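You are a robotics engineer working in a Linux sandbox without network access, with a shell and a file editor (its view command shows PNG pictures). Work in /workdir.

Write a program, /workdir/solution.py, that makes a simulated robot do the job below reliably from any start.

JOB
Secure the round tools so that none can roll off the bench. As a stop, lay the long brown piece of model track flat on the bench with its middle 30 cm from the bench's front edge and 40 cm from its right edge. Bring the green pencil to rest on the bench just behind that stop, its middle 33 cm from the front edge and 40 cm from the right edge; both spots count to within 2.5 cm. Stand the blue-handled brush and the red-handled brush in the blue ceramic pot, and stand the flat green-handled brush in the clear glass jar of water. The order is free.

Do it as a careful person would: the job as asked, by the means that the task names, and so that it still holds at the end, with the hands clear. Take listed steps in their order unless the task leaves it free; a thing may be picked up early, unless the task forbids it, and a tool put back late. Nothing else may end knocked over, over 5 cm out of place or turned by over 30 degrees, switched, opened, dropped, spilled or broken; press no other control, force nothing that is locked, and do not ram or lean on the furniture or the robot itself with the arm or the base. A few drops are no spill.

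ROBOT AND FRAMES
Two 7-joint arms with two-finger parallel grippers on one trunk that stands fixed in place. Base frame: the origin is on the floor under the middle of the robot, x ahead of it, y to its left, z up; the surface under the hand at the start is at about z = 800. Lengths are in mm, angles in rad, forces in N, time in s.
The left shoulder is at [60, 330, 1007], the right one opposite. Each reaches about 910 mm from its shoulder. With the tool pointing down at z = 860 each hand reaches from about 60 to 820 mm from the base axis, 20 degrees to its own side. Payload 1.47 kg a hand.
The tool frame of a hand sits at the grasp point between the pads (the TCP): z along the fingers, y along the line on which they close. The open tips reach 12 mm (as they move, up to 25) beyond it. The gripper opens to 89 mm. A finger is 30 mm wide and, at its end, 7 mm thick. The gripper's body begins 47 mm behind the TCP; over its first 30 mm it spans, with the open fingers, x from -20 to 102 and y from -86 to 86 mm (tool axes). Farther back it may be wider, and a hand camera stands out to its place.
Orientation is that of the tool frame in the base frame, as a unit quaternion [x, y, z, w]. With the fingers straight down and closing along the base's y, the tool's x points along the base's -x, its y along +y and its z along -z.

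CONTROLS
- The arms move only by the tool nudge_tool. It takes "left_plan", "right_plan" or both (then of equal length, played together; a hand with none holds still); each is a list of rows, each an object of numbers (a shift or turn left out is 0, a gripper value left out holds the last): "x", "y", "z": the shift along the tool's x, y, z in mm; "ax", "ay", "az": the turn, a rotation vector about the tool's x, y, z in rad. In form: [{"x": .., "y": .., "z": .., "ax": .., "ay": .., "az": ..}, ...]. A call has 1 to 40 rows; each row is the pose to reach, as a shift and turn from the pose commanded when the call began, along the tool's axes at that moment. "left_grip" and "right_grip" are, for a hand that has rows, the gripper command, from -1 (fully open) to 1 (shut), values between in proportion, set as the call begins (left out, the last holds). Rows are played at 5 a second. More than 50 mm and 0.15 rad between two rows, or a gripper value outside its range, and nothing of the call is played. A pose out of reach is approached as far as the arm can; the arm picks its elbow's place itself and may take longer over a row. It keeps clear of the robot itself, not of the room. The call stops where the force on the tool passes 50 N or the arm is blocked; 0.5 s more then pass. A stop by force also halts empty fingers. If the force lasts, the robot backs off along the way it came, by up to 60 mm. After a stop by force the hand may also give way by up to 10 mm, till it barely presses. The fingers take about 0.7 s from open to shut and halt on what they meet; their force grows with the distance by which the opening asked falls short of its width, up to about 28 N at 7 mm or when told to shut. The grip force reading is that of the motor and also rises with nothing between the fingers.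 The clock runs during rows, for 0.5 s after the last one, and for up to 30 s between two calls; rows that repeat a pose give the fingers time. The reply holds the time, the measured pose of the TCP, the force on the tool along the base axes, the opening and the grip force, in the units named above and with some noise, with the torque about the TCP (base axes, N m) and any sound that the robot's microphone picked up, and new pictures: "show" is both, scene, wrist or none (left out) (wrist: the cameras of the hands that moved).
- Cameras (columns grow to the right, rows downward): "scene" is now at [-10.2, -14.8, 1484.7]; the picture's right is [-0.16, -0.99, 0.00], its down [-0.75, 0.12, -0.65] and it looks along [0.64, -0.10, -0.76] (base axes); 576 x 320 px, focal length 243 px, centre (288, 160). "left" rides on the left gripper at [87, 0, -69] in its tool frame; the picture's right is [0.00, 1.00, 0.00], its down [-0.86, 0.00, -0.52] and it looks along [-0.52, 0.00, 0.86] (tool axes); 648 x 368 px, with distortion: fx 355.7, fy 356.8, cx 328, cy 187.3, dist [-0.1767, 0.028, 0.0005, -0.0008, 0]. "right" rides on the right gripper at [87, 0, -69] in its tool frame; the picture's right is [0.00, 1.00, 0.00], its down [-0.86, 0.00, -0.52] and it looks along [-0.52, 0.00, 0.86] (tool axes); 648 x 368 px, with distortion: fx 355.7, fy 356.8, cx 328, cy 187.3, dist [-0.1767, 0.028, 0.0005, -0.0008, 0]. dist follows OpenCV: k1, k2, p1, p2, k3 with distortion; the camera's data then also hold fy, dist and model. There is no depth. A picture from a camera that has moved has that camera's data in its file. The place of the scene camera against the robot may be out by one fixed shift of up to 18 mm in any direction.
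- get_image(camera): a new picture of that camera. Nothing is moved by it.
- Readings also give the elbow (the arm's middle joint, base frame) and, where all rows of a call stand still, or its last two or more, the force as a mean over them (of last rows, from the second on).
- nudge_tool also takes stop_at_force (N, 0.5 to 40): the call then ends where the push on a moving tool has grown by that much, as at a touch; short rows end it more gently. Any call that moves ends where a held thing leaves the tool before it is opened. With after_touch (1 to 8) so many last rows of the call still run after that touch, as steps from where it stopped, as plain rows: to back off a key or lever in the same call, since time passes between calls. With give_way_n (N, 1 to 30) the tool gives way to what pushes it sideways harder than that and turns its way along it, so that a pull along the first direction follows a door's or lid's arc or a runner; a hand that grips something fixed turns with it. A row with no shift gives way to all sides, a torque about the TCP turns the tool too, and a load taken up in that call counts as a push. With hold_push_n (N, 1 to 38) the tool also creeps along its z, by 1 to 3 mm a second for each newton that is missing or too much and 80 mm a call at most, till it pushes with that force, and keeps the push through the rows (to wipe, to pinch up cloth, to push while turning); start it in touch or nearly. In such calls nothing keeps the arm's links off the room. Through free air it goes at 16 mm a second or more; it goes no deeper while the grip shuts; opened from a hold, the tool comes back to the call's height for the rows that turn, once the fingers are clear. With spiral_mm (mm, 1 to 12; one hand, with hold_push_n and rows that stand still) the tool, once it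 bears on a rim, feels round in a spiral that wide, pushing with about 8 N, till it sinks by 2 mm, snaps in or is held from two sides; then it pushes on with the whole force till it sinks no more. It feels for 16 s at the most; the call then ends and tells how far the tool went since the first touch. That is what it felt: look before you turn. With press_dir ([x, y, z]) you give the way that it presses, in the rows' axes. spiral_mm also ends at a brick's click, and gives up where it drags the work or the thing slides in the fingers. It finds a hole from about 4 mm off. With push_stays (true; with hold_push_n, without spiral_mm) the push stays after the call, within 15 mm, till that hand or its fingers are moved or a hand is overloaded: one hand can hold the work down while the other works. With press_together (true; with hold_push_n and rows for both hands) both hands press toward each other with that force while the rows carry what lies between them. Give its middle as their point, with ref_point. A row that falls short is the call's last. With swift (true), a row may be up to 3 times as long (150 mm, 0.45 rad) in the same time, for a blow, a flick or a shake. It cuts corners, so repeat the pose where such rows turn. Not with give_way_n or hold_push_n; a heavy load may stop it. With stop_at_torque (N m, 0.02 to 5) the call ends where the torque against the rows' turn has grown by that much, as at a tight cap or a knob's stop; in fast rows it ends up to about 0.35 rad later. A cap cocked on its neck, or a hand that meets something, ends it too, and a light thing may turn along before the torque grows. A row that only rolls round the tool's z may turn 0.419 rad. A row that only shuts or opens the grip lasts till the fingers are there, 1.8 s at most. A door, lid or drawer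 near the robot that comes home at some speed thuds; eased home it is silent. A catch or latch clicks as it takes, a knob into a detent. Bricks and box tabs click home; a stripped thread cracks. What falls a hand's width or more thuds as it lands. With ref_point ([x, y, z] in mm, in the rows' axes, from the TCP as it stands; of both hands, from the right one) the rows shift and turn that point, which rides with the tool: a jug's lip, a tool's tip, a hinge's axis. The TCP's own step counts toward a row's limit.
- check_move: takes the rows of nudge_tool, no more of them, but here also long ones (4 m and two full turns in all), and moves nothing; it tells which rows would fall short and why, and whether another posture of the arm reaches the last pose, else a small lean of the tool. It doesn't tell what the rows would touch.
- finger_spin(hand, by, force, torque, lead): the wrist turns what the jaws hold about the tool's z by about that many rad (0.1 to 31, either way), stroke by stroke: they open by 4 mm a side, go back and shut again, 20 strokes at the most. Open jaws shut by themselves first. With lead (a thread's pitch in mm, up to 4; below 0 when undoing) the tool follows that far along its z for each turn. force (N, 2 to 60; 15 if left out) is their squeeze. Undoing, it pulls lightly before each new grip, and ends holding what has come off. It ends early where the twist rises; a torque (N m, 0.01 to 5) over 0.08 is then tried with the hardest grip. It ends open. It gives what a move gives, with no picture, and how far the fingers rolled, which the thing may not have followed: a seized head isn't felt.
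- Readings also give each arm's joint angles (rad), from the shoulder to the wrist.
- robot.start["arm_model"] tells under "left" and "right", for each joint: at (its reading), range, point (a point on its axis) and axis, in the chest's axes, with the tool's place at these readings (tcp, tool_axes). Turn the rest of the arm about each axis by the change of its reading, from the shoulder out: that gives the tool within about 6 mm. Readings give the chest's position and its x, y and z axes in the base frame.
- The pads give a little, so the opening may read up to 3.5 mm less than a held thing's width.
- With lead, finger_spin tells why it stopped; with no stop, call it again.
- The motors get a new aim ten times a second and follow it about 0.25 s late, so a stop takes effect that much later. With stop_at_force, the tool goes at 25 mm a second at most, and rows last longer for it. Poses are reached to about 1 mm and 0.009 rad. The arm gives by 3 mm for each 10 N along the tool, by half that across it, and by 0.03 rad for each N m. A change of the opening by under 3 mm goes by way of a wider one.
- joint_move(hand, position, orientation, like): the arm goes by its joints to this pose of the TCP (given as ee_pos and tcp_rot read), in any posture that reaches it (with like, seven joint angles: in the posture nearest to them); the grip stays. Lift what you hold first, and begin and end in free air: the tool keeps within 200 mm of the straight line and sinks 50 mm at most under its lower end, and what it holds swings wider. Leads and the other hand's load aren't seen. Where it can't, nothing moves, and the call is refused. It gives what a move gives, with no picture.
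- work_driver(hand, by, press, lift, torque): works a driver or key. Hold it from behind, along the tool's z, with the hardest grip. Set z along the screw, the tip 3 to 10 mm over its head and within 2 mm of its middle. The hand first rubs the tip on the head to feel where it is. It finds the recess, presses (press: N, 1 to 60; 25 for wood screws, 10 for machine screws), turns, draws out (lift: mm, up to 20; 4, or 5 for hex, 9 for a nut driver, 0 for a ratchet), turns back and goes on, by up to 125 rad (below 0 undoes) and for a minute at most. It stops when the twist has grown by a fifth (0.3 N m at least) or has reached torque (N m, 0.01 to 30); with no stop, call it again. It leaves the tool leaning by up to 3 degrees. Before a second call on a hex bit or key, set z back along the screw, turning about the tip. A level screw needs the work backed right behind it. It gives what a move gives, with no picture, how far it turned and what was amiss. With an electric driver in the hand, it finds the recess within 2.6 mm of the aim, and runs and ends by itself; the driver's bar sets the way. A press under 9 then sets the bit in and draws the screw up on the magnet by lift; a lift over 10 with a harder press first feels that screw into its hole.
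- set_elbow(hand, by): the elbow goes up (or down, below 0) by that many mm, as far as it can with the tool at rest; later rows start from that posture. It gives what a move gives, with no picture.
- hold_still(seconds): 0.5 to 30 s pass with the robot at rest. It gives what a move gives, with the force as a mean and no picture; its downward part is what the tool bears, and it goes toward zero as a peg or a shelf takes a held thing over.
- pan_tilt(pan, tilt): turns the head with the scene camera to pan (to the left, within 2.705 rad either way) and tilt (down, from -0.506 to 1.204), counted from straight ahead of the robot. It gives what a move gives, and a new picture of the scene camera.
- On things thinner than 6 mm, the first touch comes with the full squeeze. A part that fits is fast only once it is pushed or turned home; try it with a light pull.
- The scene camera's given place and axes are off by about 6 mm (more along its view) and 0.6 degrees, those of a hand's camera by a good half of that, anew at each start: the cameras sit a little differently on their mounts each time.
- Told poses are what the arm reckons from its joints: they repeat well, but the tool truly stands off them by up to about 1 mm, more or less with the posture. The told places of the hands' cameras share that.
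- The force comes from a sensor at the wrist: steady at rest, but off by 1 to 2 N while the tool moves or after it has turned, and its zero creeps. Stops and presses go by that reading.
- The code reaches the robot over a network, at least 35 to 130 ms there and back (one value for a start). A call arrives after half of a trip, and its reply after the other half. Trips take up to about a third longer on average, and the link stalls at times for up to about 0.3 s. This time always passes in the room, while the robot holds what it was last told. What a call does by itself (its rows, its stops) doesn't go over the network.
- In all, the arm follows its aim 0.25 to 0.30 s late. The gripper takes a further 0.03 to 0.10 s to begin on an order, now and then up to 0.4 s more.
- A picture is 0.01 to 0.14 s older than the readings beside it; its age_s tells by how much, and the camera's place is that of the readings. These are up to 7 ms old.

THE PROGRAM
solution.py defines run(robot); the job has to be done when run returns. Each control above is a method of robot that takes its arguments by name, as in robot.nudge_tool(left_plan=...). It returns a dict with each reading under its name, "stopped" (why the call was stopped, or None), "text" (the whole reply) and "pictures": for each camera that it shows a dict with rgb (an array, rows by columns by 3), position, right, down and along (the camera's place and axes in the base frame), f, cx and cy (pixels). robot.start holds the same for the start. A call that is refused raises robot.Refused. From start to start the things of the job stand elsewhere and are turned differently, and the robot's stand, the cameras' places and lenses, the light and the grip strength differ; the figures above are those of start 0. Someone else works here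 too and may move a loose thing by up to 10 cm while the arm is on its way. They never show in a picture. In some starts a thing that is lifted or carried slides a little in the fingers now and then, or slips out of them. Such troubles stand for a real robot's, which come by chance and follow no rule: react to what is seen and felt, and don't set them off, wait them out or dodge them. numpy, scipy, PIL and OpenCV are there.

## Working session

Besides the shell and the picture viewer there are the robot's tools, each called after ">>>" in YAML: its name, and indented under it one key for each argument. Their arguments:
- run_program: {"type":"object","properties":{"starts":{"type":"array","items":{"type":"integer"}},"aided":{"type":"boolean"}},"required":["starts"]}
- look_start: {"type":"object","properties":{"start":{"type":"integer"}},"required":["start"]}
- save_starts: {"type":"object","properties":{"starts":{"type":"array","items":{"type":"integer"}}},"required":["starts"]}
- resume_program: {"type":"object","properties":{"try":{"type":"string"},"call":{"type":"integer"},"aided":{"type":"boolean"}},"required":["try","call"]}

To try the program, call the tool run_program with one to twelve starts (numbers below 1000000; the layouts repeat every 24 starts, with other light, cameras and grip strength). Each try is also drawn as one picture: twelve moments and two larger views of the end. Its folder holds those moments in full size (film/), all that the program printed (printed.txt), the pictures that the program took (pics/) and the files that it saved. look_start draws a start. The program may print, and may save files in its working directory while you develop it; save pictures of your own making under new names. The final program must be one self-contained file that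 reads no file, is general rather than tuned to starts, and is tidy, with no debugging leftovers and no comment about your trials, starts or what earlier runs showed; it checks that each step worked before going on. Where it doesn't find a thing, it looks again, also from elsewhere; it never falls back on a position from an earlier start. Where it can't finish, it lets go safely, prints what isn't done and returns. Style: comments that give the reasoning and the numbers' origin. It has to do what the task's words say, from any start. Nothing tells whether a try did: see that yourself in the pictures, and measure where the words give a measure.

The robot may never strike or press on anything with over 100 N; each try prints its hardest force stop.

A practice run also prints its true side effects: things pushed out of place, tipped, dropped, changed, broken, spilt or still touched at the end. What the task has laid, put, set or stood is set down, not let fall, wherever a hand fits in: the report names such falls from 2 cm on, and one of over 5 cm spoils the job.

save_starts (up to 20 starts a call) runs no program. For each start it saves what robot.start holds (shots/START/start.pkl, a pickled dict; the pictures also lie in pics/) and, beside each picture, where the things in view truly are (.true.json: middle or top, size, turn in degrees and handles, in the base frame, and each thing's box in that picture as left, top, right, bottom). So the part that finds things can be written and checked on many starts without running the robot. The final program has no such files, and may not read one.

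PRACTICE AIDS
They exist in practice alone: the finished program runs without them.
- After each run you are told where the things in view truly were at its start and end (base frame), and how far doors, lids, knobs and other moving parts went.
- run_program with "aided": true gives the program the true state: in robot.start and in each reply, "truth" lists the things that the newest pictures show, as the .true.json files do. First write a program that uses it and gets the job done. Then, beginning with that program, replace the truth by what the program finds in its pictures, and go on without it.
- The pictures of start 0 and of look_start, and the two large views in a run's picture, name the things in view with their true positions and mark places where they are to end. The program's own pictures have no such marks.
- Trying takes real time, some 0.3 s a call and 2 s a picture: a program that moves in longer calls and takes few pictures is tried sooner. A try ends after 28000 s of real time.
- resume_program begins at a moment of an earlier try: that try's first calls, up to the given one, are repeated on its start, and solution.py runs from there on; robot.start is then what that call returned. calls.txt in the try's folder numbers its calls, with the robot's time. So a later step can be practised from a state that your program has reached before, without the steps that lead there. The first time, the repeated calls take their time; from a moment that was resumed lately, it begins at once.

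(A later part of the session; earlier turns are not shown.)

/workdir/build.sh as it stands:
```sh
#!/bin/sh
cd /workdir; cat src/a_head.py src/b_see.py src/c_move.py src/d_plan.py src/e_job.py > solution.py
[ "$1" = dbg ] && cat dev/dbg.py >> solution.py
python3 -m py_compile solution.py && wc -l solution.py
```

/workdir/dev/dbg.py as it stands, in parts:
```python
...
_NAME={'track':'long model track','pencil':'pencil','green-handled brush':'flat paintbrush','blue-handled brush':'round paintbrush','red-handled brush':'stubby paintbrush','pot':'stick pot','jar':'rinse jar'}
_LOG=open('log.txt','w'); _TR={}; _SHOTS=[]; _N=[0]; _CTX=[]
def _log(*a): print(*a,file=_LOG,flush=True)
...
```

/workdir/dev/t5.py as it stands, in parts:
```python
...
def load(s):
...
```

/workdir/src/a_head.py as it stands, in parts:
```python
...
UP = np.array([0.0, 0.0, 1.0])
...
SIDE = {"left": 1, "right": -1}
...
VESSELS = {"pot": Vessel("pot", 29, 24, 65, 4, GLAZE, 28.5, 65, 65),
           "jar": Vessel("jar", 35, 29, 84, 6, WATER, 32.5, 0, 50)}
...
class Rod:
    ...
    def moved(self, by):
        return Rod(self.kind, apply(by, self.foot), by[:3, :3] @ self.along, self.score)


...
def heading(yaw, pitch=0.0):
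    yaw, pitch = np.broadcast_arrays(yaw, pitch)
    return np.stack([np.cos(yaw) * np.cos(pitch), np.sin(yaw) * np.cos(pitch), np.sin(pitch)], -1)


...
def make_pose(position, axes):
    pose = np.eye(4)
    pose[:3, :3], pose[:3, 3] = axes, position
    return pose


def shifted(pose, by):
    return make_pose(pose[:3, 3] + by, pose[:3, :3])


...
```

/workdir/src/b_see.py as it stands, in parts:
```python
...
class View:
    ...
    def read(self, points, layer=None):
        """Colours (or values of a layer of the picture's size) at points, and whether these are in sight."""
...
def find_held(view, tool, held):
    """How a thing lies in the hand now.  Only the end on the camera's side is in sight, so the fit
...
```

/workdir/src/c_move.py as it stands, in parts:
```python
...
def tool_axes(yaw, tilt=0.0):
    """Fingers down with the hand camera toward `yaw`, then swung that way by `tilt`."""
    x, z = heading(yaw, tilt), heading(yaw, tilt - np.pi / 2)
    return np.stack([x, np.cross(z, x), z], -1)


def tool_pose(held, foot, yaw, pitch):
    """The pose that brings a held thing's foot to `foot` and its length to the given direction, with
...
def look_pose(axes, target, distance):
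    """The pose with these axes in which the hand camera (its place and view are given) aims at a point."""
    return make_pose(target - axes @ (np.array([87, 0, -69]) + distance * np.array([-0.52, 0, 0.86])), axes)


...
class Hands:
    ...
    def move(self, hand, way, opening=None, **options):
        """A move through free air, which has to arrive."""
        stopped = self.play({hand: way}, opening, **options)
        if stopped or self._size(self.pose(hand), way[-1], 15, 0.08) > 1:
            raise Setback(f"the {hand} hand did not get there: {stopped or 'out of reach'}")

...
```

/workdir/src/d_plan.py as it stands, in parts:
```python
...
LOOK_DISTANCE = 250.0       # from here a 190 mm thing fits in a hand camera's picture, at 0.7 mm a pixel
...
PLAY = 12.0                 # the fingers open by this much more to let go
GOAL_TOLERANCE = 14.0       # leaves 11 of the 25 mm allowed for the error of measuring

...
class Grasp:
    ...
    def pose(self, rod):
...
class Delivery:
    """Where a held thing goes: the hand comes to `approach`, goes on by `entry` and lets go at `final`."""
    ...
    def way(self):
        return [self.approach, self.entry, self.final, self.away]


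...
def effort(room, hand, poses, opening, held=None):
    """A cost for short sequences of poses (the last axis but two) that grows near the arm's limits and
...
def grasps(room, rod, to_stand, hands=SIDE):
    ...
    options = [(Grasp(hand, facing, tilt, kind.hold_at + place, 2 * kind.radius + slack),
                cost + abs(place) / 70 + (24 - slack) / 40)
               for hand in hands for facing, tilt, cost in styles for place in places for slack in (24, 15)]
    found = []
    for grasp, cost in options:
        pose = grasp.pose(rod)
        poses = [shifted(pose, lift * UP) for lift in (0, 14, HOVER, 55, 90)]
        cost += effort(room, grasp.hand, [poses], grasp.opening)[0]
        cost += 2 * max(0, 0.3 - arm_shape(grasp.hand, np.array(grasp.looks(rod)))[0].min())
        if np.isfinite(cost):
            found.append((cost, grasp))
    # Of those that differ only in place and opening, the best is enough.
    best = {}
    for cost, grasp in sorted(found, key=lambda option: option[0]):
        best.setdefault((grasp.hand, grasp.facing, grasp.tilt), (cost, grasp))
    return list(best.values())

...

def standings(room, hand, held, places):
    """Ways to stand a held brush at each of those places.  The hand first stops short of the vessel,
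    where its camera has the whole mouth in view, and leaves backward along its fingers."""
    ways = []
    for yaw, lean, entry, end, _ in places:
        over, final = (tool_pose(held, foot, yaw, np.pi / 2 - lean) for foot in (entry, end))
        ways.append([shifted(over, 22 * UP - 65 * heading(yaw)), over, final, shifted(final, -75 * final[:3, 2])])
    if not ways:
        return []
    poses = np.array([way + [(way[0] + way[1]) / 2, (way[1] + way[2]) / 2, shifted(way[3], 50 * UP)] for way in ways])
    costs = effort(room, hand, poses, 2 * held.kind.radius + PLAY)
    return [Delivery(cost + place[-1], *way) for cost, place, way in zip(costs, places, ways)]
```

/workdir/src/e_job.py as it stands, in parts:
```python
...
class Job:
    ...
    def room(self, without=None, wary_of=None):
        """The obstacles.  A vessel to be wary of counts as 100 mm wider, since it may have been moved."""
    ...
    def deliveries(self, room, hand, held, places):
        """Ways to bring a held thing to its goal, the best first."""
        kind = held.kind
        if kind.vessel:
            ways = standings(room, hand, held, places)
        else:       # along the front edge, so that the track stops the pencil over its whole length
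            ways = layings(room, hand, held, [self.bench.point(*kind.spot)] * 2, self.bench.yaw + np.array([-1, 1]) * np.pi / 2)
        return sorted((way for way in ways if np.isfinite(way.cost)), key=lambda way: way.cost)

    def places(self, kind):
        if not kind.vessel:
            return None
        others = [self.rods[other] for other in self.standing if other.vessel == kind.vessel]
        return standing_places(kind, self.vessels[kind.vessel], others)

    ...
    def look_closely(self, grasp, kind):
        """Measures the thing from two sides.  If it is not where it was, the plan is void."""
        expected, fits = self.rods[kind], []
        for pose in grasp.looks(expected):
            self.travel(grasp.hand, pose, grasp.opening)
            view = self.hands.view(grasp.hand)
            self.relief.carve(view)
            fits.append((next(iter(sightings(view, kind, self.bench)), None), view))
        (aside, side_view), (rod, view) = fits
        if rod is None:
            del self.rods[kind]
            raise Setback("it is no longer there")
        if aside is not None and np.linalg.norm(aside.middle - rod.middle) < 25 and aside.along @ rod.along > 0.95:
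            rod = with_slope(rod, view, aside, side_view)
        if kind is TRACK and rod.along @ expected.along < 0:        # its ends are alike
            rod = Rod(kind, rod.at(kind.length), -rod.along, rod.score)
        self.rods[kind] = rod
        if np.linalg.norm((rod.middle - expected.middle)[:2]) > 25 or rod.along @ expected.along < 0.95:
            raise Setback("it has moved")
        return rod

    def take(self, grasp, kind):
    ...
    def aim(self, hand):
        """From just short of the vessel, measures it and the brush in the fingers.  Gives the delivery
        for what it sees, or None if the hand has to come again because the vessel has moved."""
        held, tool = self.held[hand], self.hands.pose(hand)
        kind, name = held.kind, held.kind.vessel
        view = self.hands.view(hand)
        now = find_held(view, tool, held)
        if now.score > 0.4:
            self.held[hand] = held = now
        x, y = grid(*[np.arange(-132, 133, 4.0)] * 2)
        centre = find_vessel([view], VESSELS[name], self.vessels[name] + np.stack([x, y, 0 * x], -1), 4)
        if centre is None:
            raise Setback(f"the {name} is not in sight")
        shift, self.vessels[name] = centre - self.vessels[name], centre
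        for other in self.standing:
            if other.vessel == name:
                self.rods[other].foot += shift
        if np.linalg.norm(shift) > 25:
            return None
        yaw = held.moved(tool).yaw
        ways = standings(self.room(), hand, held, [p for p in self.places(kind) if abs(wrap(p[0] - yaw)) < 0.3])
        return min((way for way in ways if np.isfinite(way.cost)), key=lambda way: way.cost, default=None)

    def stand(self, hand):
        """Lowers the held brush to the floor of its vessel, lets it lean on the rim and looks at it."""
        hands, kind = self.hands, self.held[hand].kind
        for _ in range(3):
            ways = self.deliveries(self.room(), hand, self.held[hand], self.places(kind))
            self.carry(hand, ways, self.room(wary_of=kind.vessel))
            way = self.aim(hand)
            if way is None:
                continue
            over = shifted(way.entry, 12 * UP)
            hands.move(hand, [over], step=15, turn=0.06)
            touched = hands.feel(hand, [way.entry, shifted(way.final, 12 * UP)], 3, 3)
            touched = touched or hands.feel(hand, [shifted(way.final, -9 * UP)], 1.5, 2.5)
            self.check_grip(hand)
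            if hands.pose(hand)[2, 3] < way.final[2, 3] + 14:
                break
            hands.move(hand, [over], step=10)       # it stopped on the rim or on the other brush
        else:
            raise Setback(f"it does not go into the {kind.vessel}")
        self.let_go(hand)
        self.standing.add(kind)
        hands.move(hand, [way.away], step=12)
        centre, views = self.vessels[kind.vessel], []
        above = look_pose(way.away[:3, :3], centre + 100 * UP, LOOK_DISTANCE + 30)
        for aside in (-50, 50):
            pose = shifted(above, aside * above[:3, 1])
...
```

View /workdir/runs/007_start0/film.png

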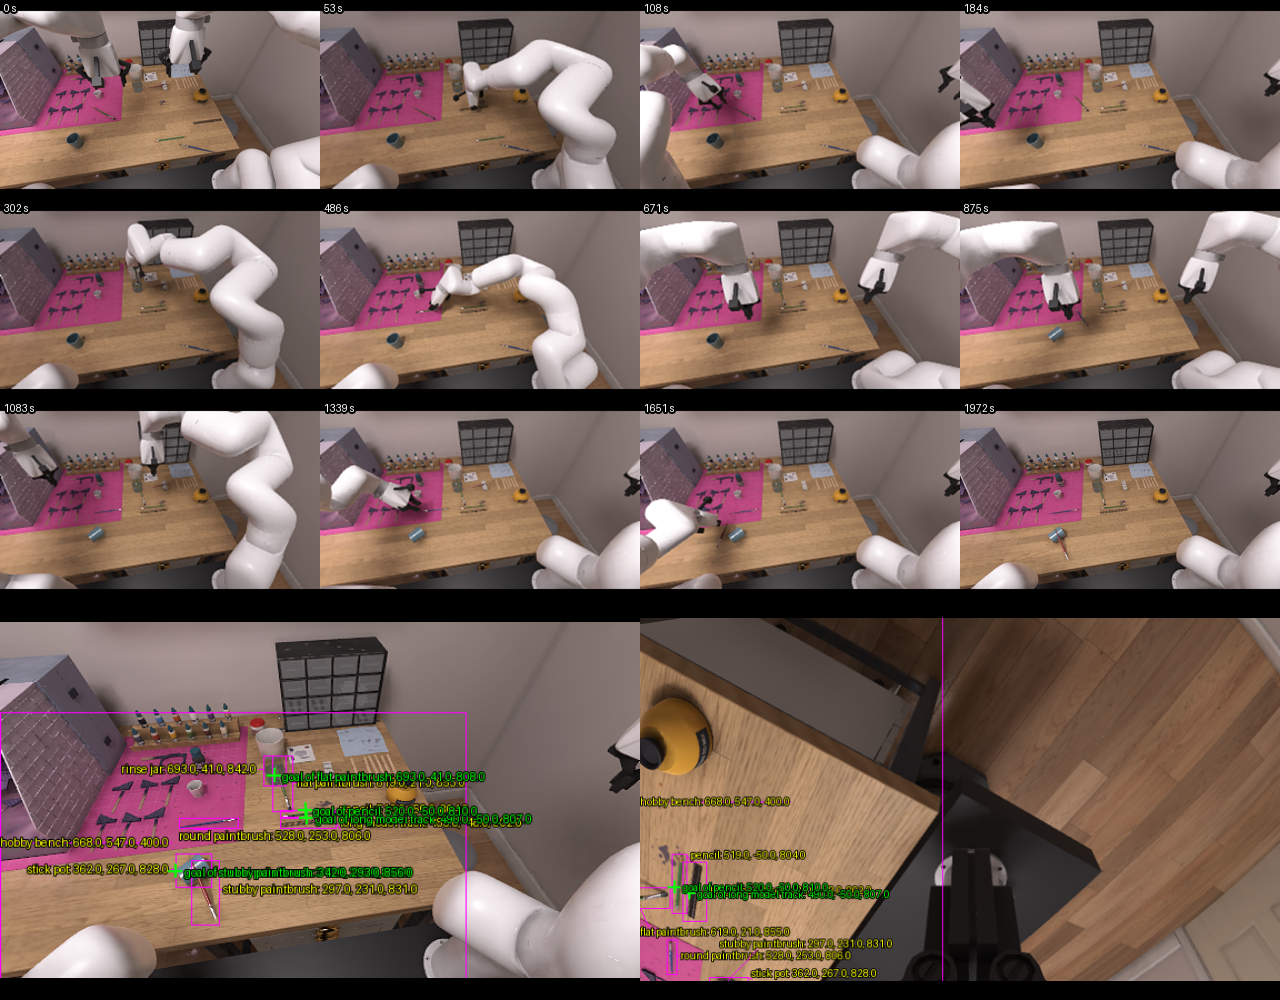

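```bash
cd /workdir && wc runs/007_start0/log.txt && head -170 runs/007_start0/log.txt | cut -c1-230
```

```text
  2061  28941 168445 runs/007_start0/log.txt
> survey 
  #1 nudge left n9 t3.2 p[300.2, 129.8, 1080.1] w0.0 F[-0.2, 0.3, 0.1] q[ 0.9 -0.3 -0.3  2.   0.1  1.7 -2.5] m-2.4 ez1300 
  #1 nudge right n9 t3.2 p[299.5, -329.6, 1079.8] w0.0 F[-1.5, -1.0, -1.2] q[ 0.8 -0.8 -0.6  2.2 -0.2  1.8 -2.2] m-2.4 ez1250 
  #2 image left
  #3 image right
  #4 nudge left n9 t5.9 p[519.7, 130.5, 1079.5] w0.0 F[0.2, 0.2, -0.1] q[ 0.7  0.2 -0.4  1.4  0.2  1.6 -2.7] m-2.5 ez1282 
  #4 nudge right n9 t5.9 p[521.0, -330.4, 1080.1] w0.0 F[-0.3, -0.1, -0.6] q[ 1.   0.1 -1.1  1.6  0.2  1.6 -2.7] m-2.4 ez1295 
  #5 image left
  #6 image right
  #7 nudge left n11 t9.9 p[520.1, 399.7, 1080.5] w0.0 F[-0.2, -0.1, 0.2] q[ 0.4  0.1 -0.7  1.6  0.1  1.6 -2.7] m-2.4 ez1296 
  #7 nudge right n11 t9.9 p[519.6, -60.1, 1081.7] w0.0 F[0.4, 0.2, -0.4] q[ 1.1  0.4 -0.8  1.3  0.4  1.7 -2.8] m-2.5 ez1258 
  #8 image left
  #9 image right
  #10 nudge left n9 t13.3 p[299.6, 400.0, 1080.6] w0.0 F[-0.3, 0.0, 0.2] q[ 0.4 -0.6 -0.6  2.2 -0.1  1.8 -2.4] m-2.4 ez1268 
  #10 nudge right n9 t13.3 p[300.5, -59.1, 1080.1] w0.0 F[-0.8, -0.1, -1.0] q[ 1.5 -0.2 -0.7  1.9  0.1  1.7 -2.3] m-2.3 ez1301 
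  #11 image left
  #12 image right
= bench [ 186.9 -446.6  800. ] -0.1 corr {'left': array([ 1.3, -1.7,  0. ]), 'right': array([-3. , -1.7,  0. ])}
= track mid[ 363.1 -346.2  802. ] yaw90 pitch0 s0.95 ERR[-3.9  2.8  0. ] true yaw-90.0 tilt0 
= pencil mid[ 291.9 -111.8  804. ] yaw-90 pitch0 s0.93 ERR[-0.1  0.2  0. ] true yaw-90.0 tilt0 
= green-handled brush mid[515.8 257.3 806. ] yaw52 pitch0 s0.95 ERR[-1.2 -0.7  0. ] true yaw-128.0 tilt1 
= blue-handled brush mid[ 222.7 -229.2  804. ] yaw68 pitch0 s0.87 ERR[-0.3  2.8  0. ] true yaw68.0 tilt1 
= red-handled brush mid[ 702.5 -123.4  804. ] yaw-85 pitch0 s0.81 ERR[  2.5 -18.4  -8. ] true yaw-90.0 tilt7 
= pot [338.1 362.5 800. ] ERR [-0.9 -1.5]
= jar [691.9  40.  800. ] ERR [-1.1 -1. ]
< survey cpu 7.4
> handle track 
> choose track {'direct': True}
> rest left 
  #13 nudge left n2 t21.9 p[299.7, 400.0, 1080.6] w0.0 F[-0.3, 0.0, 0.2] q[ 0.4 -0.6 -0.6  2.2 -0.1  1.8 -2.4] m-2.4 ez1268 
  #14 nudge left n30 t28.5 p[249.8, 610.1, 1130.2] w0.0 F[-0.6, -0.3, 0.1] q[-0.6 -0.5 -0.3  2.  -0.1  1.6  0.2] m0.3 ez1291 
  #15 joint left n0 t29.6 p[249.6, 609.8, 1130.0] w0.0 F[-0.5, 0.0, 0.2] q[-0.8 -0.4 -0.2  2.  -0.1  1.6  0.1] m0.3 ez1293 
  #16 check ['right_plan'] right hand would fall short: row 14, 15, 16, 17, 18, 19, 20, 21, 22, 23 (row 14: joint 2, 7 at its end ; short by 4.0 mm and 1.1 rad; another posture of the arm reaches the last pose)
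> rest left 
  #17 check ['right_plan'] every row is in reach
  #18 check ['right_plan'] every row is in reach
= chose Grasp(hand='right', facing=-1, tilt=0, at=87, opening=40)
> rest left 
> take Grasp(hand='right', facing=-1, tilt=0, at=87, opening=40) track 
> look_closely Grasp(hand='right', facing=-1, tilt=0, at=87, opening=40) track 
  #19 nudge right n16 t34.1 p[293.4, -303.4, 948.1] w40.0 F[-2.1, -1.5, -0.8] q[ 0.7 -1.  -0.5  2.8 -0.4  1.3 -1.1] m-1.2 ez1212 
  #20 image right
  #21 nudge right n4 t36.6 p[362.5, -303.2, 948.6] w40.0 F[-2.1, -1.2, 0.1] q[ 0.8 -0.7 -0.6  2.6 -0.4  1.2 -1.1] m-1.2 ez1262 
  #22 image right
= track mid[ 367.  -347.6  802. ] yaw90 pitch0 s0.96 ERR[-0.   1.4  0. ] true yaw-90.0 tilt0
  #23 nudge right n2 t37.9 p[366.1, -347.7, 911.5] w40.0 F[-2.2, -1.6, -0.2] q[ 0.7 -0.7 -0.7  2.7 -0.5  1.1 -1.2] m-1.3 ez1262 
  #24 nudge right n12 t41.0 p[367.3, -347.5, 851.9] w40.0 F[0.5, 0.2, 0.1] q[ 0.7 -0.5 -0.8  2.7 -0.5  0.8 -1.2] m-1.3 ez1279 
  #25 image right
  #26 nudge right n6 t42.9 p[368.5, -348.1, 831.1] w40.0 F[-0.5, 0.0, -0.1] q[ 0.8 -0.4 -0.9  2.8 -0.5  0.7 -1.2] m-1.3 ez1287 
  #27 nudge right n9 t45.0 p[367.9, -348.1, 824.0] w40.0 F[0.3, 0.3, 0.7] q[ 0.8 -0.4 -0.9  2.8 -0.5  0.7 -1.3] m-1.3 ez1288 stopped in row 7 (right hand): TOUCH
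  #28 nudge right n5 t47.0 p[368.6, -348.1, 825.3] w15.8 F[0.1, 0.1, 3.0] q[ 0.8 -0.4 -0.9  2.8 -0.5  0.7 -1.3] m-1.3 ez1288 
  #29 nudge right n4 t48.5 p[367.8, -347.3, 852.3] w15.8 F[0.5, 0.1, -0.1] q[ 0.7 -0.5 -0.8  2.7 -0.5  0.8 -1.2] m-1.3 ez1280 
= held [-86.5   0.   23.2] [100.    0.    0.1] track mid[ 367.9 -346.8  829. ] yaw90 pitch-0 s0.96 ERR[-1.1  2.2  0. ] true yaw-90.0 tilt0
> lay right 
> carry right 
  #30 check ['right_plan'] right hand would fall short: row 26, 27, 28, 29, 30 (row 26: joint 7 at its end ; short by 2.0 mm and 0.244 rad; another posture of the arm reaches the last pose)
  #31 check ['right_plan'] every row is in reach
  #32 nudge right n12 t52.5 p[489.0, -48.5, 853.1] w15.8 F[0.7, -0.1, 0.1] q[ 1.2  0.3 -0.6  2.   0.3  0.9 -1.2] m-0.8 ez1269 
= cost 0.03 final [487.8 -47.8 825.3] [   0.     0.1 -100. ]
  #33 nudge right n5 t54.2 p[487.9, -47.7, 835.2] w15.8 F[-0.3, 0.1, -0.4] q[ 1.1  0.4 -0.6  2.   0.3  0.8 -1.2] m-0.8 ez1264 
  #34 nudge right n11 t56.5 p[488.0, -47.5, 825.4] w15.8 F[0.5, 0.1, 0.5] q[ 1.1  0.4 -0.6  2.   0.3  0.8 -1.2] m-0.7 ez1261 stopped in row 9 (right hand): TOUCH
> let_go right 
  #35 nudge right n5 t59.2 p[488.0, -47.5, 825.4] w28.1 F[0.5, 0.1, 0.0] q[ 1.1  0.4 -0.6  2.   0.3  0.8 -1.2] m-0.7 ez1261 
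  #36 nudge right n3 t60.4 p[486.9, -47.8, 854.9] w28.1 F[0.1, 0.1, -0.2] q[ 1.1  0.3 -0.6  2.   0.2  0.9 -1.2] m-0.8 ez1270 
  #37 nudge right n5 t62.1 p[488.1, -4.2, 947.8] w40.0 F[0.2, -0.1, -0.2] q[ 1.2  0.3 -0.6  1.8  0.2  1.1 -1. ] m-0.7 ez1276 
  #38 image right
= bench [ 186.9 -446.6  800. ] -0.1 corr {'left': array([ 1.3, -1.7,  0. ]), 'right': array([-3. , -1.7,  0. ])}
= pencil mid[ 291.9 -111.8  804. ] yaw-90 pitch0 s0.93 ERR[-0.1  0.2  0. ] true yaw-90.0 tilt0 
= green-handled brush mid[515.8 257.3 806. ] yaw52 pitch0 s0.95 ERR[-1.2 -0.7  0. ] true yaw-128.0 tilt1 
= blue-handled brush mid[ 222.7 -229.2  804. ] yaw68 pitch0 s0.87 ERR[-0.3  2.8  0. ] true yaw68.0 tilt1 
= red-handled brush mid[ 702.5 -123.4  804. ] yaw-85 pitch0 s0.81 ERR[  2.5 -18.4  -8. ] true yaw-90.0 tilt7 
= track mid[488.6 -44.1 802. ] yaw89 pitch0 s0.96 ERR[0.6 3.9 0. ] true yaw-90.0 tilt0 
= pot [338.1 362.5 800. ] ERR [-0.9 -1.5]
= jar [691.9  40.  800. ] ERR [-1.1 -1. ]
> handle pencil 
> choose pencil {'direct': True}
> rest right 
  #39 nudge right n3 t64.1 p[488.2, -4.4, 1060.8] w40.0 F[0.3, -0.1, 0.2] q[ 1.2  0.2 -0.6  1.5  0.1  1.4 -1. ] m-0.8 ez1281 
  #40 nudge right n23 t69.3 p[250.9, -610.0, 1129.8] w40.0 F[-0.1, -0.6, 0.0] q[ 0.3 -0.8 -0.8  2.  -0.5  1.8  0.6] m0.3 ez1242 
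  #41 joint right n0 t71.5 p[250.0, -610.1, 1130.2] w40.0 F[-0.1, -0.4, 0.1] q[-0.8 -0.4 -0.1  2.  -0.1  1.6  0.1] m0.3 ez1293 
  #42 check ['left_plan'] every row is in reach
  #43 check ['left_plan'] every row is in reach
= chose Grasp(hand='left', facing=-1, tilt=0, at=86, opening=32)
> rest right 
> take Grasp(hand='left', facing=-1, tilt=0, at=86, opening=32) pencil 
> look_closely Grasp(hand='left', facing=-1, tilt=0, at=86, opening=32) pencil 
  #44 nudge left n28 t78.3 p[221.5, -154.7, 950.0] w32.0 F[-0.3, -0.1, 0.2] q[-0.8 -0.4  1.9  1.9  0.4  1.2 -0.6] m-0.3 ez1272 
  #45 image left
  #46 nudge left n4 t80.0 p[291.3, -154.9, 950.1] w32.0 F[-0.6, -0.2, 0.3] q[-1.  -0.5  2.   1.8  0.5  1.2 -0.8] m-0.4 ez1256 
  #47 image left
= pencil mid[ 291.6 -109.7  804. ] yaw-91 pitch0 s0.94 ERR[-0.4  2.3  0. ] true yaw-90.0 tilt0
  #48 nudge left n2 t81.3 p[291.9, -109.7, 912.5] w32.0 F[-0.6, -0.3, 0.5] q[-0.9 -0.4  1.9  2.   0.4  1.  -0.8] m-0.4 ez1271 
  #49 nudge left n12 t84.4 p[291.5, -109.6, 853.1] w32.0 F[0.1, -0.1, 0.0] q[-1.  -0.5  2.   2.1  0.6  0.9 -0.9] m-0.4 ez1253 
  #50 image left
  #51 nudge left n7 t86.5 p[291.6, -109.3, 831.5] w32.0 F[0.0, -0.3, 0.1] q[-1.1 -0.5  2.1  2.1  0.6  0.9 -0.9] m-0.3 ez1248 
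  #52 nudge left n8 t88.5 p[290.6, -109.9, 823.9] w32.0 F[-0.1, 0.2, 0.3] q[-1.1 -0.5  2.1  2.1  0.6  0.9 -0.9] m-0.3 ez1245 stopped in row 7 (left hand): TOUCH
  #53 nudge left n5 t90.6 p[290.7, -110.0, 824.2] w7.6 F[0.4, 0.0, 0.9] q[-1.1 -0.5  2.1  2.1  0.6  0.9 -0.9] m-0.3 ez1245 
  #54 nudge left n4 t92.0 p[290.9, -109.4, 852.3] w7.6 F[-0.1, 0.3, 0.0] q[-1.  -0.5  2.   2.1  0.6  0.9 -0.9] m-0.4 ez1255 
= held [-86.3   0.   20.3] [100.   -0.   -0.1] pencil mid[ 291.  -109.   832.1] yaw-91 pitch-0 s0.94 ERR[-1.   2.   0.1] true yaw-91.0 tilt1
> lay left 
> carry left 
  #55 check ['left_plan'] left hand would fall short: row 26, 27, 28, 29, 30 (row 26: joint 3, 7 at its end ; short by 3.0 mm and 0.977 rad; another posture of the arm reaches the last pose)
  #56 check ['left_plan'] every row is in reach
  #57 nudge left n9 t94.8 p[517.4, -46.9, 850.2] w7.6 F[0.2, 0.2, -0.1] q[-1.7 -0.8  2.2  1.6  0.7  1.1 -1.3] m-0.7 ez1195 
= cost 0.97 final [517.8 -47.7 824.2] [   0.     0.1 -100. ]
  #58 nudge left n5 t96.4 p[517.9, -48.3, 834.7] w7.6 F[0.1, 0.0, 0.0] q[-1.7 -0.8  2.2  1.6  0.7  1.1 -1.3] m-0.7 ez1191 
  #59 nudge left n12 t99.2 p[518.7, -48.0, 824.1] w7.6 F[0.2, -0.2, 0.3] q[-1.8 -0.8  2.2  1.6  0.7  1.1 -1.3] m-0.7 ez1187 stopped in row 11 (left hand): TOUCH
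> let_go left 
  #60 nudge left n5 t101.0 p[517.4, -47.7, 823.9] w20.2 F[-0.1, 0.1, 0.2] q[-1.8 -0.8  2.2  1.6  0.7  1.1 -1.3] m-0.7 ez1187 
  #61 nudge left n3 t102.3 p[517.9, -47.9, 854.5] w20.2 F[0.0, -0.2, -0.2] q[-1.7 -0.8  2.2  1.6  0.7  1.1 -1.3] m-0.7 ez1197 
  #62 nudge left n5 t104.0 p[517.8, -91.1, 949.6] w32.0 F[0.1, 0.0, 0.6] q[-1.8 -0.8  2.2  1.3  0.6  1.4 -1.2] m-0.7 ez1200 
  #63 image left
= bench [ 186.9 -446.6  800. ] -0.1 corr {'left': array([ 1.3, -1.7,  0. ]), 'right': array([-3. , -1.7,  0. ])}
= green-handled brush mid[515.8 257.3 806. ] yaw52 pitch0 s0.95 ERR[-1.2 -0.7  0. ] true yaw-128.0 tilt1 
= blue-handled brush mid[ 222.7 -229.2  804. ] yaw68 pitch0 s0.87 ERR[-0.3  2.8  0. ] true yaw68.0 tilt1 
= red-handled brush mid[ 702.5 -123.4  804. ] yaw-85 pitch0 s0.81 ERR[  2.5 -18.4  -8. ] true yaw-90.0 tilt7 
= track mid[488.6 -44.1 802. ] yaw89 pitch0 s0.96 ERR[0.6 3.9 0. ] true yaw-90.0 tilt0 
= pencil mid[520.  -47.6 804. ] yaw-89 pitch0 s0.83 ERR[1.  2.4 0. ] true yaw-90.0 tilt0 
= pot [338.1 362.5 800. ] ERR [-0.9 -1.5]
= jar [691.9  40.  800. ] ERR [-1.1 -1. ]
> handle green-handled brush 
> choose green-handled brush {'direct': True}
> rest right 
  #64 check ['left_plan'] every row is in reach
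  #65 check ['left_plan'] every row is in reach
= chose Grasp(hand='left', facing=1, tilt=0.5, at=112, opening=34)
> rest right 
> take Grasp(hand='left', facing=1, tilt=0.5, at=112, opening=34) green-handled brush 
> look_closely Grasp(hand='left', facing=1, tilt=0.5, at=112, opening=34) green-handled brush 
  #66 nudge left n15 t108.3 p[481.3, 325.9, 954.8] w33.8 F[0.1, -0.3, 0.2] q[-2.3 -0.3  2.   1.9  0.5  1.6 -2.7] m-2.3 ez1279 
  #67 image left
  #68 nudge left n4 t110.0 p[535.7, 283.6, 955.0] w33.8 F[0.1, -0.2, 0.2] q[-2.4 -0.5  2.1  1.7  0.7  1.7 -2.7] m-2.2 ez1252 
  #69 image left
= green-handled brush mid[515.8 254.7 806. ] yaw52 pitch0 s0.99 ERR[-1.2 -3.3  0. ] true yaw-128.0 tilt1
  #70 nudge left n2 t111.3 p[524.6, 266.4, 917.0] w33.8 F[0.2, -0.3, 0.3] q[-2.3 -0.5  2.1  1.8  0.7  1.6 -2.7] m-2.2 ez1251 
  #71 nudge left n13 t114.6 p[525.5, 267.1, 856.3] w33.8 F[0.1, 0.1, -0.3] q[-2.4 -0.6  2.2  1.8  0.8  1.5 -2.7] m-2.3 ez1233 
  #72 image left
  #73 nudge left n6 t116.5 p[525.0, 267.7, 836.1] w33.8 F[-0.1, -0.1, -0.1] q[-2.4 -0.6  2.2  1.9  0.8  1.4 -2.8] m-2.3 ez1226 
  #74 nudge left n9 t118.4 p[524.9, 267.5, 829.9] w33.8 F[-0.1, -0.2, 0.4] q[-2.4 -0.6  2.2  1.9  0.8  1.4 -2.8] m-2.3 ez1223 stopped in row 7 (left hand): TOUCH
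  #75 nudge left n5 t120.7 p[525.0, 267.5, 830.2] w8.3 F[0.1, -0.3, 1.0] q[-2.4 -0.6  2.2  1.9  0.8  1.4 -2.8] m-2.3 ez1224 
  #76 nudge left n4 t122.1 p[525.5, 267.0, 858.3] w8.3 F[-0.1, 0.1, -0.4] q[-2.4 -0.6  2.2  1.8  0.8  1.5 -2.7] m-2.3 ez1233 
= held [85.5  0.  74.5] [-87.7   0.  -48.1] green-handled brush mid[515.9 254.6 834.1] yaw52 pitch0 s0.99 ERR[-2.1 -2.4  0.1] true yaw-128.0 tilt1
> stand left 
> carry left 
  #77 check ['left_plan'] every row is in reach
  #78 nudge left n15 t126.0 p[647.4, 28.3, 1027.3] w8.3 F[0.3, 0.4, -0.3] q[-1.6 -0.7  1.9  1.7  0.3  0.7 -2.4] m-1.7 ez1223 
= cost 0.46 final [694.8  40.8 917.8] [ 61.4  16.5 -77.2]
> aim left 
  #79 image left
! SETBACK in aim the jar is not in sight
! SETBACK in stand the jar is not in sight
! SETBACK in handle the jar is not in sight
> free_hands 
> lay left 
> carry left 
  #80 check ['left_plan'] every row is in reach
  #81 nudge left n13 t129.7 p[596.1, 165.0, 859.5] w8.3 F[0.2, 0.0, 0.0] q[-2.5 -0.9  2.4  1.3  0.8  1.7 -2.7] m-2.4 ez1167 
= cost 0.69 final [596.3 164.6 830.2] [-40.6 -25.7 -87.7]
  #82 nudge left n5 t131.4 p[596.5, 164.7, 839.0] w8.3 F[0.2, -0.1, -0.2] q[-2.5 -0.9  2.4  1.3  0.8  1.6 -2.8] m-2.4 ez1160 
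  #83 nudge left n10 t133.8 p[596.7, 164.8, 830.3] w8.3 F[0.0, 0.1, 0.3] q[-2.5 -0.9  2.4  1.3  0.8  1.6 -2.8] m-2.4 ez1157 stopped in row 9 (left hand): TOUCH
> let_go left 
  #84 nudge left n5 t135.7 p[596.6, 164.8, 830.4] w20.2 F[0.0, 0.0, 0.4] q[-2.5 -0.9  2.4  1.3  0.8  1.6 -2.8] m-2.4 ez1157 
  #85 nudge left n3 t136.9 p[596.5, 164.8, 860.9] w20.5 F[0.0, -0.2, 0.1] q[-2.5 -0.9  2.4  1.3  0.8  1.7 -2.7] m-2.4 ez1167 
  #86 nudge left n5 t138.6 p[606.1, 170.7, 954.4] w34.6 F[0.1, -0.1, -0.1] q[-2.6 -0.8  2.4  1.   0.8  1.9 -2.7] m-2.3 ez1174 
  #87 image left
= bench [ 186.9 -446.6  800. ] -0.1 corr {'left': array([ 1.3, -1.7,  0. ]), 'right': array([-3. , -1.7,  0. ])}
= blue-handled brush mid[ 222.7 -229.2  804. ] yaw68 pitch0 s0.87 ERR[-0.3  2.8  0. ] true yaw68.0 tilt1 
= red-handled brush mid[ 702.5 -123.4  804. ] yaw-85 pitch0 s0.81 ERR[  2.5 -18.4  -8. ] true yaw-90.0 tilt7 
= track mid[488.6 -44.1 802. ] yaw89 pitch0 s0.96 ERR[0.6 3.9 0. ] true yaw-90.0 tilt0 
= pencil mid[520.  -47.6 804. ] yaw-89 pitch0 s0.83 ERR[1.  2.4 0. ] true yaw-90.0 tilt0 
```

```bash
cd /workdir && cat > dev/sh.py <<'E'
"""sh.py run out.png cols  n1 n2 ... | ctx:NAME  -> montage of the program's pictures"""
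import sys,pickle,numpy as np,cv2
from PIL import Image
run,out,cols=sys.argv[1],sys.argv[2],int(sys.argv[3])
S=pickle.load(open(run+'/shots.pkl','rb'))
sel=[]
for a in sys.argv[4:]:
    if a.startswith('ctx:'): sel+=[s for s in S if s['ctx'] and s['ctx'][-1]==a[4:]]
    else: sel+=[s for s in S if s['n']==int(a)]
sel=sel[:12]
ims=[]
for s in sel:
    im=np.ascontiguousarray(np.asarray(s['pic']['rgb'],np.uint8)).copy()
    cv2.putText(im,f"#{s['n']} {s['hand']}",(5,18),0,0.6,(255,255,0),2); ims.append(im)
while len(ims)%cols: ims.append(np.zeros_like(ims[0]))
Image.fromarray(np.vstack([np.hstack(ims[i:i+cols]) for i in range(0,len(ims),cols)])).save(out)
print([s['n'] for s in sel])
E
python3 - <<'E'
import pickle
S=pickle.load(open('/workdir/runs/007_start0/shots.pkl','rb'))
print([(s['n'],list(s['held'].values())[0][0][:5]) for s in S if s['ctx'] and s['ctx'][-1]=='aim'])
E
```

```text
[(79, 'green'), (123, 'green'), (172, 'green'), (224, 'green'), (275, 'green'), (321, 'green'), (396, 'blue-'), (402, 'blue-'), (405, 'blue-'), (450, 'blue-'), (492, 'blue-'), (495, 'blue-'), (498, 'blue-'), (540, 'blue-'), (543, 'blue-'), (549, 'blue-'), (595, 'blue-'), (601, 'blue-'), (684, 'blue-'), (726, 'blue-'), (729, 'blue-'), (795, 'red-h'), (798, 'red-h'), (801, 'red-h'), (843, 'red-h'), (846, 'red-h'), (921, 'red-h'), (964, 'red-h'), (967, 'red-h')]
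```

```bash
cd /workdir && python3 dev/sh.py runs/007_start0 /tmp/a.png 2 79 123 396 402 405 450; grep -n "#39[0-9] \|#40[0-9] " runs/007_start0/log.txt | head -1; awk '/#388 /,/#412 /' runs/007_start0/log.txt | cut -c1-220
```

```text
[79, 123, 396, 402, 405, 450]
743:  #390 nudge left n7 t714.9 p[225.2, -221.8, 835.9] w32.0 F[0.1, 0.1, 0.0] q[ 0.5  0.5  0.8  2.2  0.7  0.2 -1.5] m-1.7 ez1250 
  #388 nudge left n13 t712.8 p[225.4, -220.7, 856.8] w32.0 F[0.1, -0.1, 0.1] q[ 0.5  0.4  0.8  2.2  0.7  0.2 -1.4] m-1.6 ez1261 
  #389 image left
  #390 nudge left n7 t714.9 p[225.2, -221.8, 835.9] w32.0 F[0.1, 0.1, 0.0] q[ 0.5  0.5  0.8  2.2  0.7  0.2 -1.5] m-1.7 ez1250 
  #391 nudge left n9 t716.9 p[225.2, -221.6, 828.8] w32.0 F[-0.1, -0.2, 0.8] q[ 0.5  0.5  0.8  2.2  0.7  0.2 -1.5] m-1.8 ez1247 stopped in row 7 (left hand): TOUCH
  #392 nudge left n5 t719.0 p[225.3, -221.5, 828.9] w7.6 F[0.0, 0.3, 0.6] q[ 0.5  0.5  0.8  2.2  0.7  0.2 -1.5] m-1.8 ez1247 
  #393 nudge left n4 t720.4 p[225.4, -220.7, 856.4] w7.6 F[0.0, -0.2, -0.3] q[ 0.4  0.4  0.8  2.2  0.7  0.2 -1.4] m-1.7 ez1260 
= held [65.1  0.  80.7] [-79.7   0.  -60.4] blue-handled brush mid[ 221.5 -230.6  831.5] yaw68 pitch-0 s0.96 ERR[-0.5  0.4  0.5] true yaw68.0 tilt1
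> stand left 
> carry left 
  #394 check ['left_plan'] every row is in reach
  #395 nudge left n24 t726.0 p[386.1, 375.8, 998.3] w7.6 F[-0.2, -0.2, -0.8] q[-0.4 -0.   0.2  2.   0.1  1.7  0.1] m0.3 ez1301 
= cost 0.45 final [336.2 361.9 906.7] [-49.8 -13.3 -85.7]
> aim left 
  #396 image left
= held [39.6  0.2 61.3] [-79.6   2.  -60.4] blue-handled brush mid[ 356.7  365.7 1008.9] yaw-162 pitch68 s0.40 ERR[-11.3  -6.3  29.9] true yaw-166.0 tilt69
= vessels {'pot': array([340.1, 363.5, 800. ]), 'jar': array([692. ,  39.6, 800. ])} final [347.9 369.7 877. ]
  #397 nudge left n5 t727.9 p[337.6, 364.0, 960.5] w7.6 F[-0.3, 0.0, -0.3] q[-0.5 -0.2  0.2  2.3  0.2  1.6  0.2] m0.5 ez1304 
  #398 nudge left n26 t732.7 p[344.1, 368.0, 908.4] w7.6 F[-0.3, -0.2, 0.0] q[-0.5 -0.1  0.2  2.3  0.2  1.4  0.2] m0.4 ez1304 stopped in row 21 (left hand): TOUCH
  #399 nudge left n6 t734.5 p[337.5, 363.4, 959.3] w7.6 F[0.2, -0.1, -0.2] q[-0.4 -0.2  0.2  2.3  0.2  1.6  0.2] m0.5 ez1304 
> carry left 
  #400 check ['left_plan'] every row is in reach
  #401 nudge left n22 t739.7 p[357.2, 303.1, 970.5] w7.6 F[0.0, -0.2, -0.3] q[-0.  -0.4  0.4  2.4 -0.3  1.4 -0.9] m-0.6 ez1298 
= cost 1.32 final [344.2 354.4 877. ] [-14.5  49.5 -85.7]
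> aim left 
  #402 image left
= held [63.5  1.7 79.5] [-79.6  -2.  -60.4] blue-handled brush mid[352.  322.4 953.3] yaw100 pitch68 s0.42 ERR[-1.   0.4  1.3] true yaw104.0 tilt70
= vessels {'pot': array([364.1, 349.5, 800. ]), 'jar': array([692. ,  39.6, 800. ])} final None
> carry left 
  #403 check ['left_plan'] every row is in reach
  #404 nudge left n25 t745.7 p[401.0, 386.1, 997.5] w7.6 F[0.1, -0.1, -0.1] q[-0.5 -0.   0.1  2.   0.2  1.7  0.4] m0.7 ez1302 
= cost 0.48 final [363.4 348.4 904.9] [-37.3 -35.6 -85.7]
> aim left 
  #405 image left
= held [39.6 -1.9 61.3] [-79.6  -2.  -60.4] blue-handled brush mid[ 376.6  366.6 1008.2] yaw-136 pitch68 s0.56 ERR[-10.4  -6.4  29.2] true yaw-132.0 tilt70
= vessels {'pot': array([364.1, 353.5, 800. ]), 'jar': array([692. ,  39.6, 800. ])} final [371.9 360.4 876.9]
  #406 nudge left n5 t747.5 p[366.2, 350.1, 959.9] w7.6 F[0.2, 0.0, -0.2] q[-0.5 -0.2  0.1  2.3  0.4  1.5  0.6] m0.9 ez1304 
  #407 nudge left n25 t752.3 p[369.9, 356.8, 906.5] w7.6 F[-0.1, 0.0, 0.3] q[-0.5 -0.1  0.1  2.4  0.4  1.4  0.6] m0.8 ez1304 stopped in row 21 (left hand): TOUCH
  #408 nudge left n6 t754.1 p[365.4, 350.2, 959.8] w7.6 F[-0.1, 0.2, -0.2] q[-0.5 -0.2  0.1  2.3  0.4  1.5  0.6] m0.9 ez1304 
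! SETBACK in stand it does not go into the pot
! SETBACK in handle it does not go into the pot
> free_hands 
> lay left 
> carry left 
  #409 check ['left_plan'] every row is in reach
  #410 nudge left n32 t761.5 p[458.8, 264.5, 857.4] w7.6 F[-0.1, 0.2, 0.2] q[-0.3  0.4  0.3  1.9  0.2  1.4 -2.7] m-2.5 ez1260 
= cost 0.49 final [458.4 264.9 828.9] [-51.7 -31.3 -79.7]
  #411 nudge left n5 t763.2 p[458.4, 264.6, 839.0] w7.6 F[-0.1, -0.2, 0.1] q[-0.3  0.4  0.3  1.9  0.2  1.4 -2.7] m-2.6 ez1256 
  #412 nudge left n11 t765.4 p[458.8, 264.8, 831.0] w7.6 F[0.2, -0.1, 0.1] q[-0.3  0.4  0.3  1.9  0.2  1.4 -2.7] m-2.6 ez1253 stopped in row 8 (left hand): TOUCH
```

View /tmp/a.png

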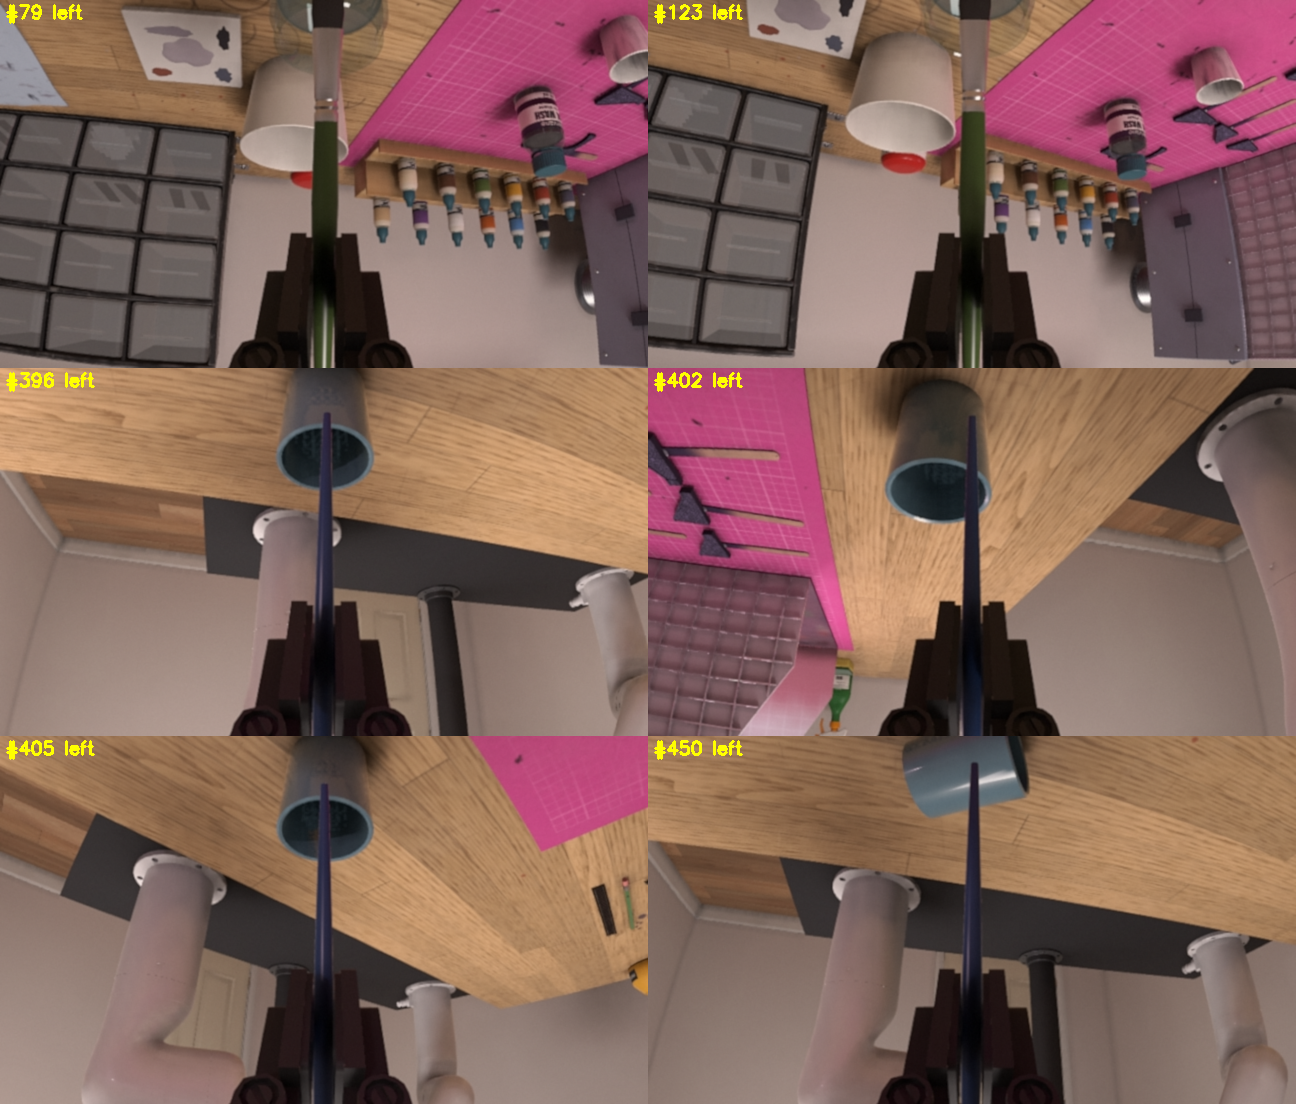

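```bash
cd /workdir && python3 - <<'E'
import re
p='src/d_plan.py'; s=open(p).read()
old=s[s.index('def standings('):]
new='''def standings(room, hand, held, centre, places):
    """Ways to stand a held brush at each of those places.  The hand first stops with its fingers down and
    the vessel in the upper half of its picture, then turns the brush up over the mouth.  It leaves
    backward along its fingers."""
    ways, swings = [], []
    for yaw, lean, entry, end, _ in places:
        over, final = (tool_pose(held, foot, yaw, np.pi / 2 - lean) for foot in (entry, end))
        look = look_pose(tool_axes(yaw + np.pi, -0.15), centre + 50 * heading(yaw) + 45 * UP, LOOK_DISTANCE)
        ways.append([look, over, final, shifted(final, -75 * final[:3, 2])])
        swings.append([look, (look + shifted(over, SLIDE * UP)) / 2, shifted(over, SLIDE * UP)])
    if not ways:
        return []
    poses = np.array([way + [(way[1] + way[2]) / 2, shifted(way[3], 50 * UP)] for way in ways])
    costs = effort(room, hand, poses, 2 * held.kind.radius + PLAY) + 0.3 * effort(room, hand, swings, 10, held)
    return [Delivery(cost + place[-1], *way) for cost, place, way in zip(costs, places, ways)]


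'''
s=s.replace(old,new)
s=s.replace("GOAL_TOLERANCE = 14.0","SLIDE = 20.0                # extra height over a rim, in case a brush has slid in the fingers\nGOAL_TOLERANCE = 14.0")
s=s.replace('''        cost += 2 * max(0, 0.3''','''        cost += abs(pose[1, 3] - 330 * SIDE[grasp.hand]) / 2500        # rather not across the body
        cost += 2 * max(0, 0.3''')
open(p,'w').write(s)
p='src/e_job.py'; s=open(p).read()
s=s.replace("ways = standings(room, hand, held, places)","ways = standings(room, hand, held, self.vessels[kind.vessel], places)")
s=s.replace("ways = standings(self.room(), hand, held, [p for","ways = standings(self.room(), hand, held, centre, [p for")
s=s.replace('''        now = find_held(view, tool, held)
        if now.score > 0.4:
            self.held[hand] = held = now
''','')
s=s.replace('''            over = shifted(way.entry, 12 * UP)
            hands.move(hand, [over], step=15, turn=0.06)''','''            hands.move(hand, [shifted(way.entry, SLIDE * UP)], step=15, turn=0.09)''')
s=s.replace('''            if hands.pose(hand)[2, 3] < way.final[2, 3] + 14:
                break
            hands.move(hand, [over], step=10)       # it stopped on the rim or on the other brush
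''','''            depth = VESSELS[kind.vessel].rim - VESSELS[kind.vessel].floor
            if hands.pose(hand)[2, 3] < way.final[2, 3] + depth / 2:
                break
            # It stopped on the rim or on the other brush.  From any touch, this lift takes it out.
            hands.move(hand, [shifted(hands.pose(hand), (depth + 10) * UP)], step=10)
''')
open(p,'w').write(s)
p='dev/dbg.py'; s=open(p).read()
s=s.replace("            return r\n        return call","""            if name=='nudge_tool' and _SPYHELD and 'truth' in s.start:
                for h,held in s.job.held.items():
                    if h+'_plan' in k:
                        rr=s._r.get_image(camera=h); t=[t for t in rr.get('truth',[]) if t['name']==_NAME[held.kind.name]]
                        T=make_pose(r[h+"_ee_pos"],Rotation.from_quat(r[h+"_tcp_rot"]).as_matrix()); m=held.moved(T)
                        _SHOTS.append(dict(n=_N[0],hand=h,pic=rr['pictures'][h],tool=T,opening=r[h+'_grip_width'],corr=s.job.hands.correction[h].copy(),truth=rr.get('truth'),ctx=list(_CTX)+['spy'],held={h:(held.kind.name,held.foot.copy(),held.along.copy())}))
                        if t: _log('    held err (tool)',(np.array(t[0]['centre'])-m.middle)@T[:3,:3],'tilt',t[0]['tilt'],'vs',round(np.degrees(np.arcsin(abs(m.along[2])))))
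            return r
        return call""")
s=s.replace("_LOG=open(","_SPYHELD=True; _LOG=open(")
open(p,'w').write(s)
E
./build.sh dbg
```

```text
1418 solution.py
```

>>> run_program:
  starts: [0]
  aided: true

```text
start 0: the program ran to its end; ended at 626 s after 383 calls; force stops 0; side effects: none; picture: runs/008_start0/film.png
truly, at the start (base frame, mm): long model track middle [367.0, -349.0, 802.0], turned -90.0 degrees; hobby bench middle [668.0, 547.0, 400.0], turned -90.0 degrees; pencil middle [292.0, -112.0, 804.0], turned -90.0 degrees; round paintbrush middle [223.0, -232.0, 804.0], turned 68.0 degrees; stick pot middle [339.0, 364.0, 833.0], turned 9.0 degrees; stubby paintbrush middle [700.0, -105.0, 812.0], turned -90.0 degrees; flat paintbrush middle [517.0, 258.0, 806.0], turned -128.0 degrees; rinse jar middle [693.0, 41.0, 842.0], turned 81.0 degrees; shaker cup middle [550.0, -370.0, 865.0], slid to -0.0 (shut 0.0, open 4.0)
truly, at the end (base frame, mm): long model track middle [487.0, -52.0, 802.0], turned -90.0 degrees; hobby bench middle [668.0, 547.0, 400.0], turned -90.0 degrees; pencil middle [518.0, -50.0, 804.0], turned -90.0 degrees; round paintbrush middle [309.0, 358.0, 878.0], turned -165.0 degrees; stick pot middle [339.0, 364.0, 833.0], turned 9.0 degrees; stubby paintbrush middle [315.0, 351.0, 874.0], turned -159.0 degrees; flat paintbrush middle [715.0, 42.0, 884.0], turned -179.0 degrees; rinse jar middle [693.0, 41.0, 842.0], turned 81.0 degrees
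truly, parts that move: shaker cup slides from 0 (shut) to 4 (open) mm: -0 at the start, -0 to -0 on the way, -0 at the end; second bench drawer unit drawer slides from 0 (shut) to 475 (open) mm: 0 at the start, 0 to 0 on the way, 0 at the end; dial turns from 0 (shut) to 355 (open) degrees: 0 at the start, 0 to 0 on the way, 0 at the end; second left small parts cabinet drawer slides from 0 (shut) to 125 (open) mm: 0 at the start, 0 to 0 on the way, 0 at the end; top left small parts cabinet drawer slides from 0 (shut) to 125 (open) mm: 0 at the start, 0 to 0 on the way, 0 at the end
The track: the right hand did not get there: stopped in row 8 (right hand): the held thing left the tool; the commanded pose is now the measured one.
The red-handled brush: the fingers shut on the wrong width.
The green-handled brush: no grasp can be reached.
The green-handled brush: no grasp can be reached.
The green-handled brush: no grasp can be reached.
The green-handled brush: no grasp can be reached.
The green-handled brush: no grasp can be reached.
The green-handled brush: no grasp can be reached.
The green-handled brush: no grasp can be reached.
All five things are in place.
```

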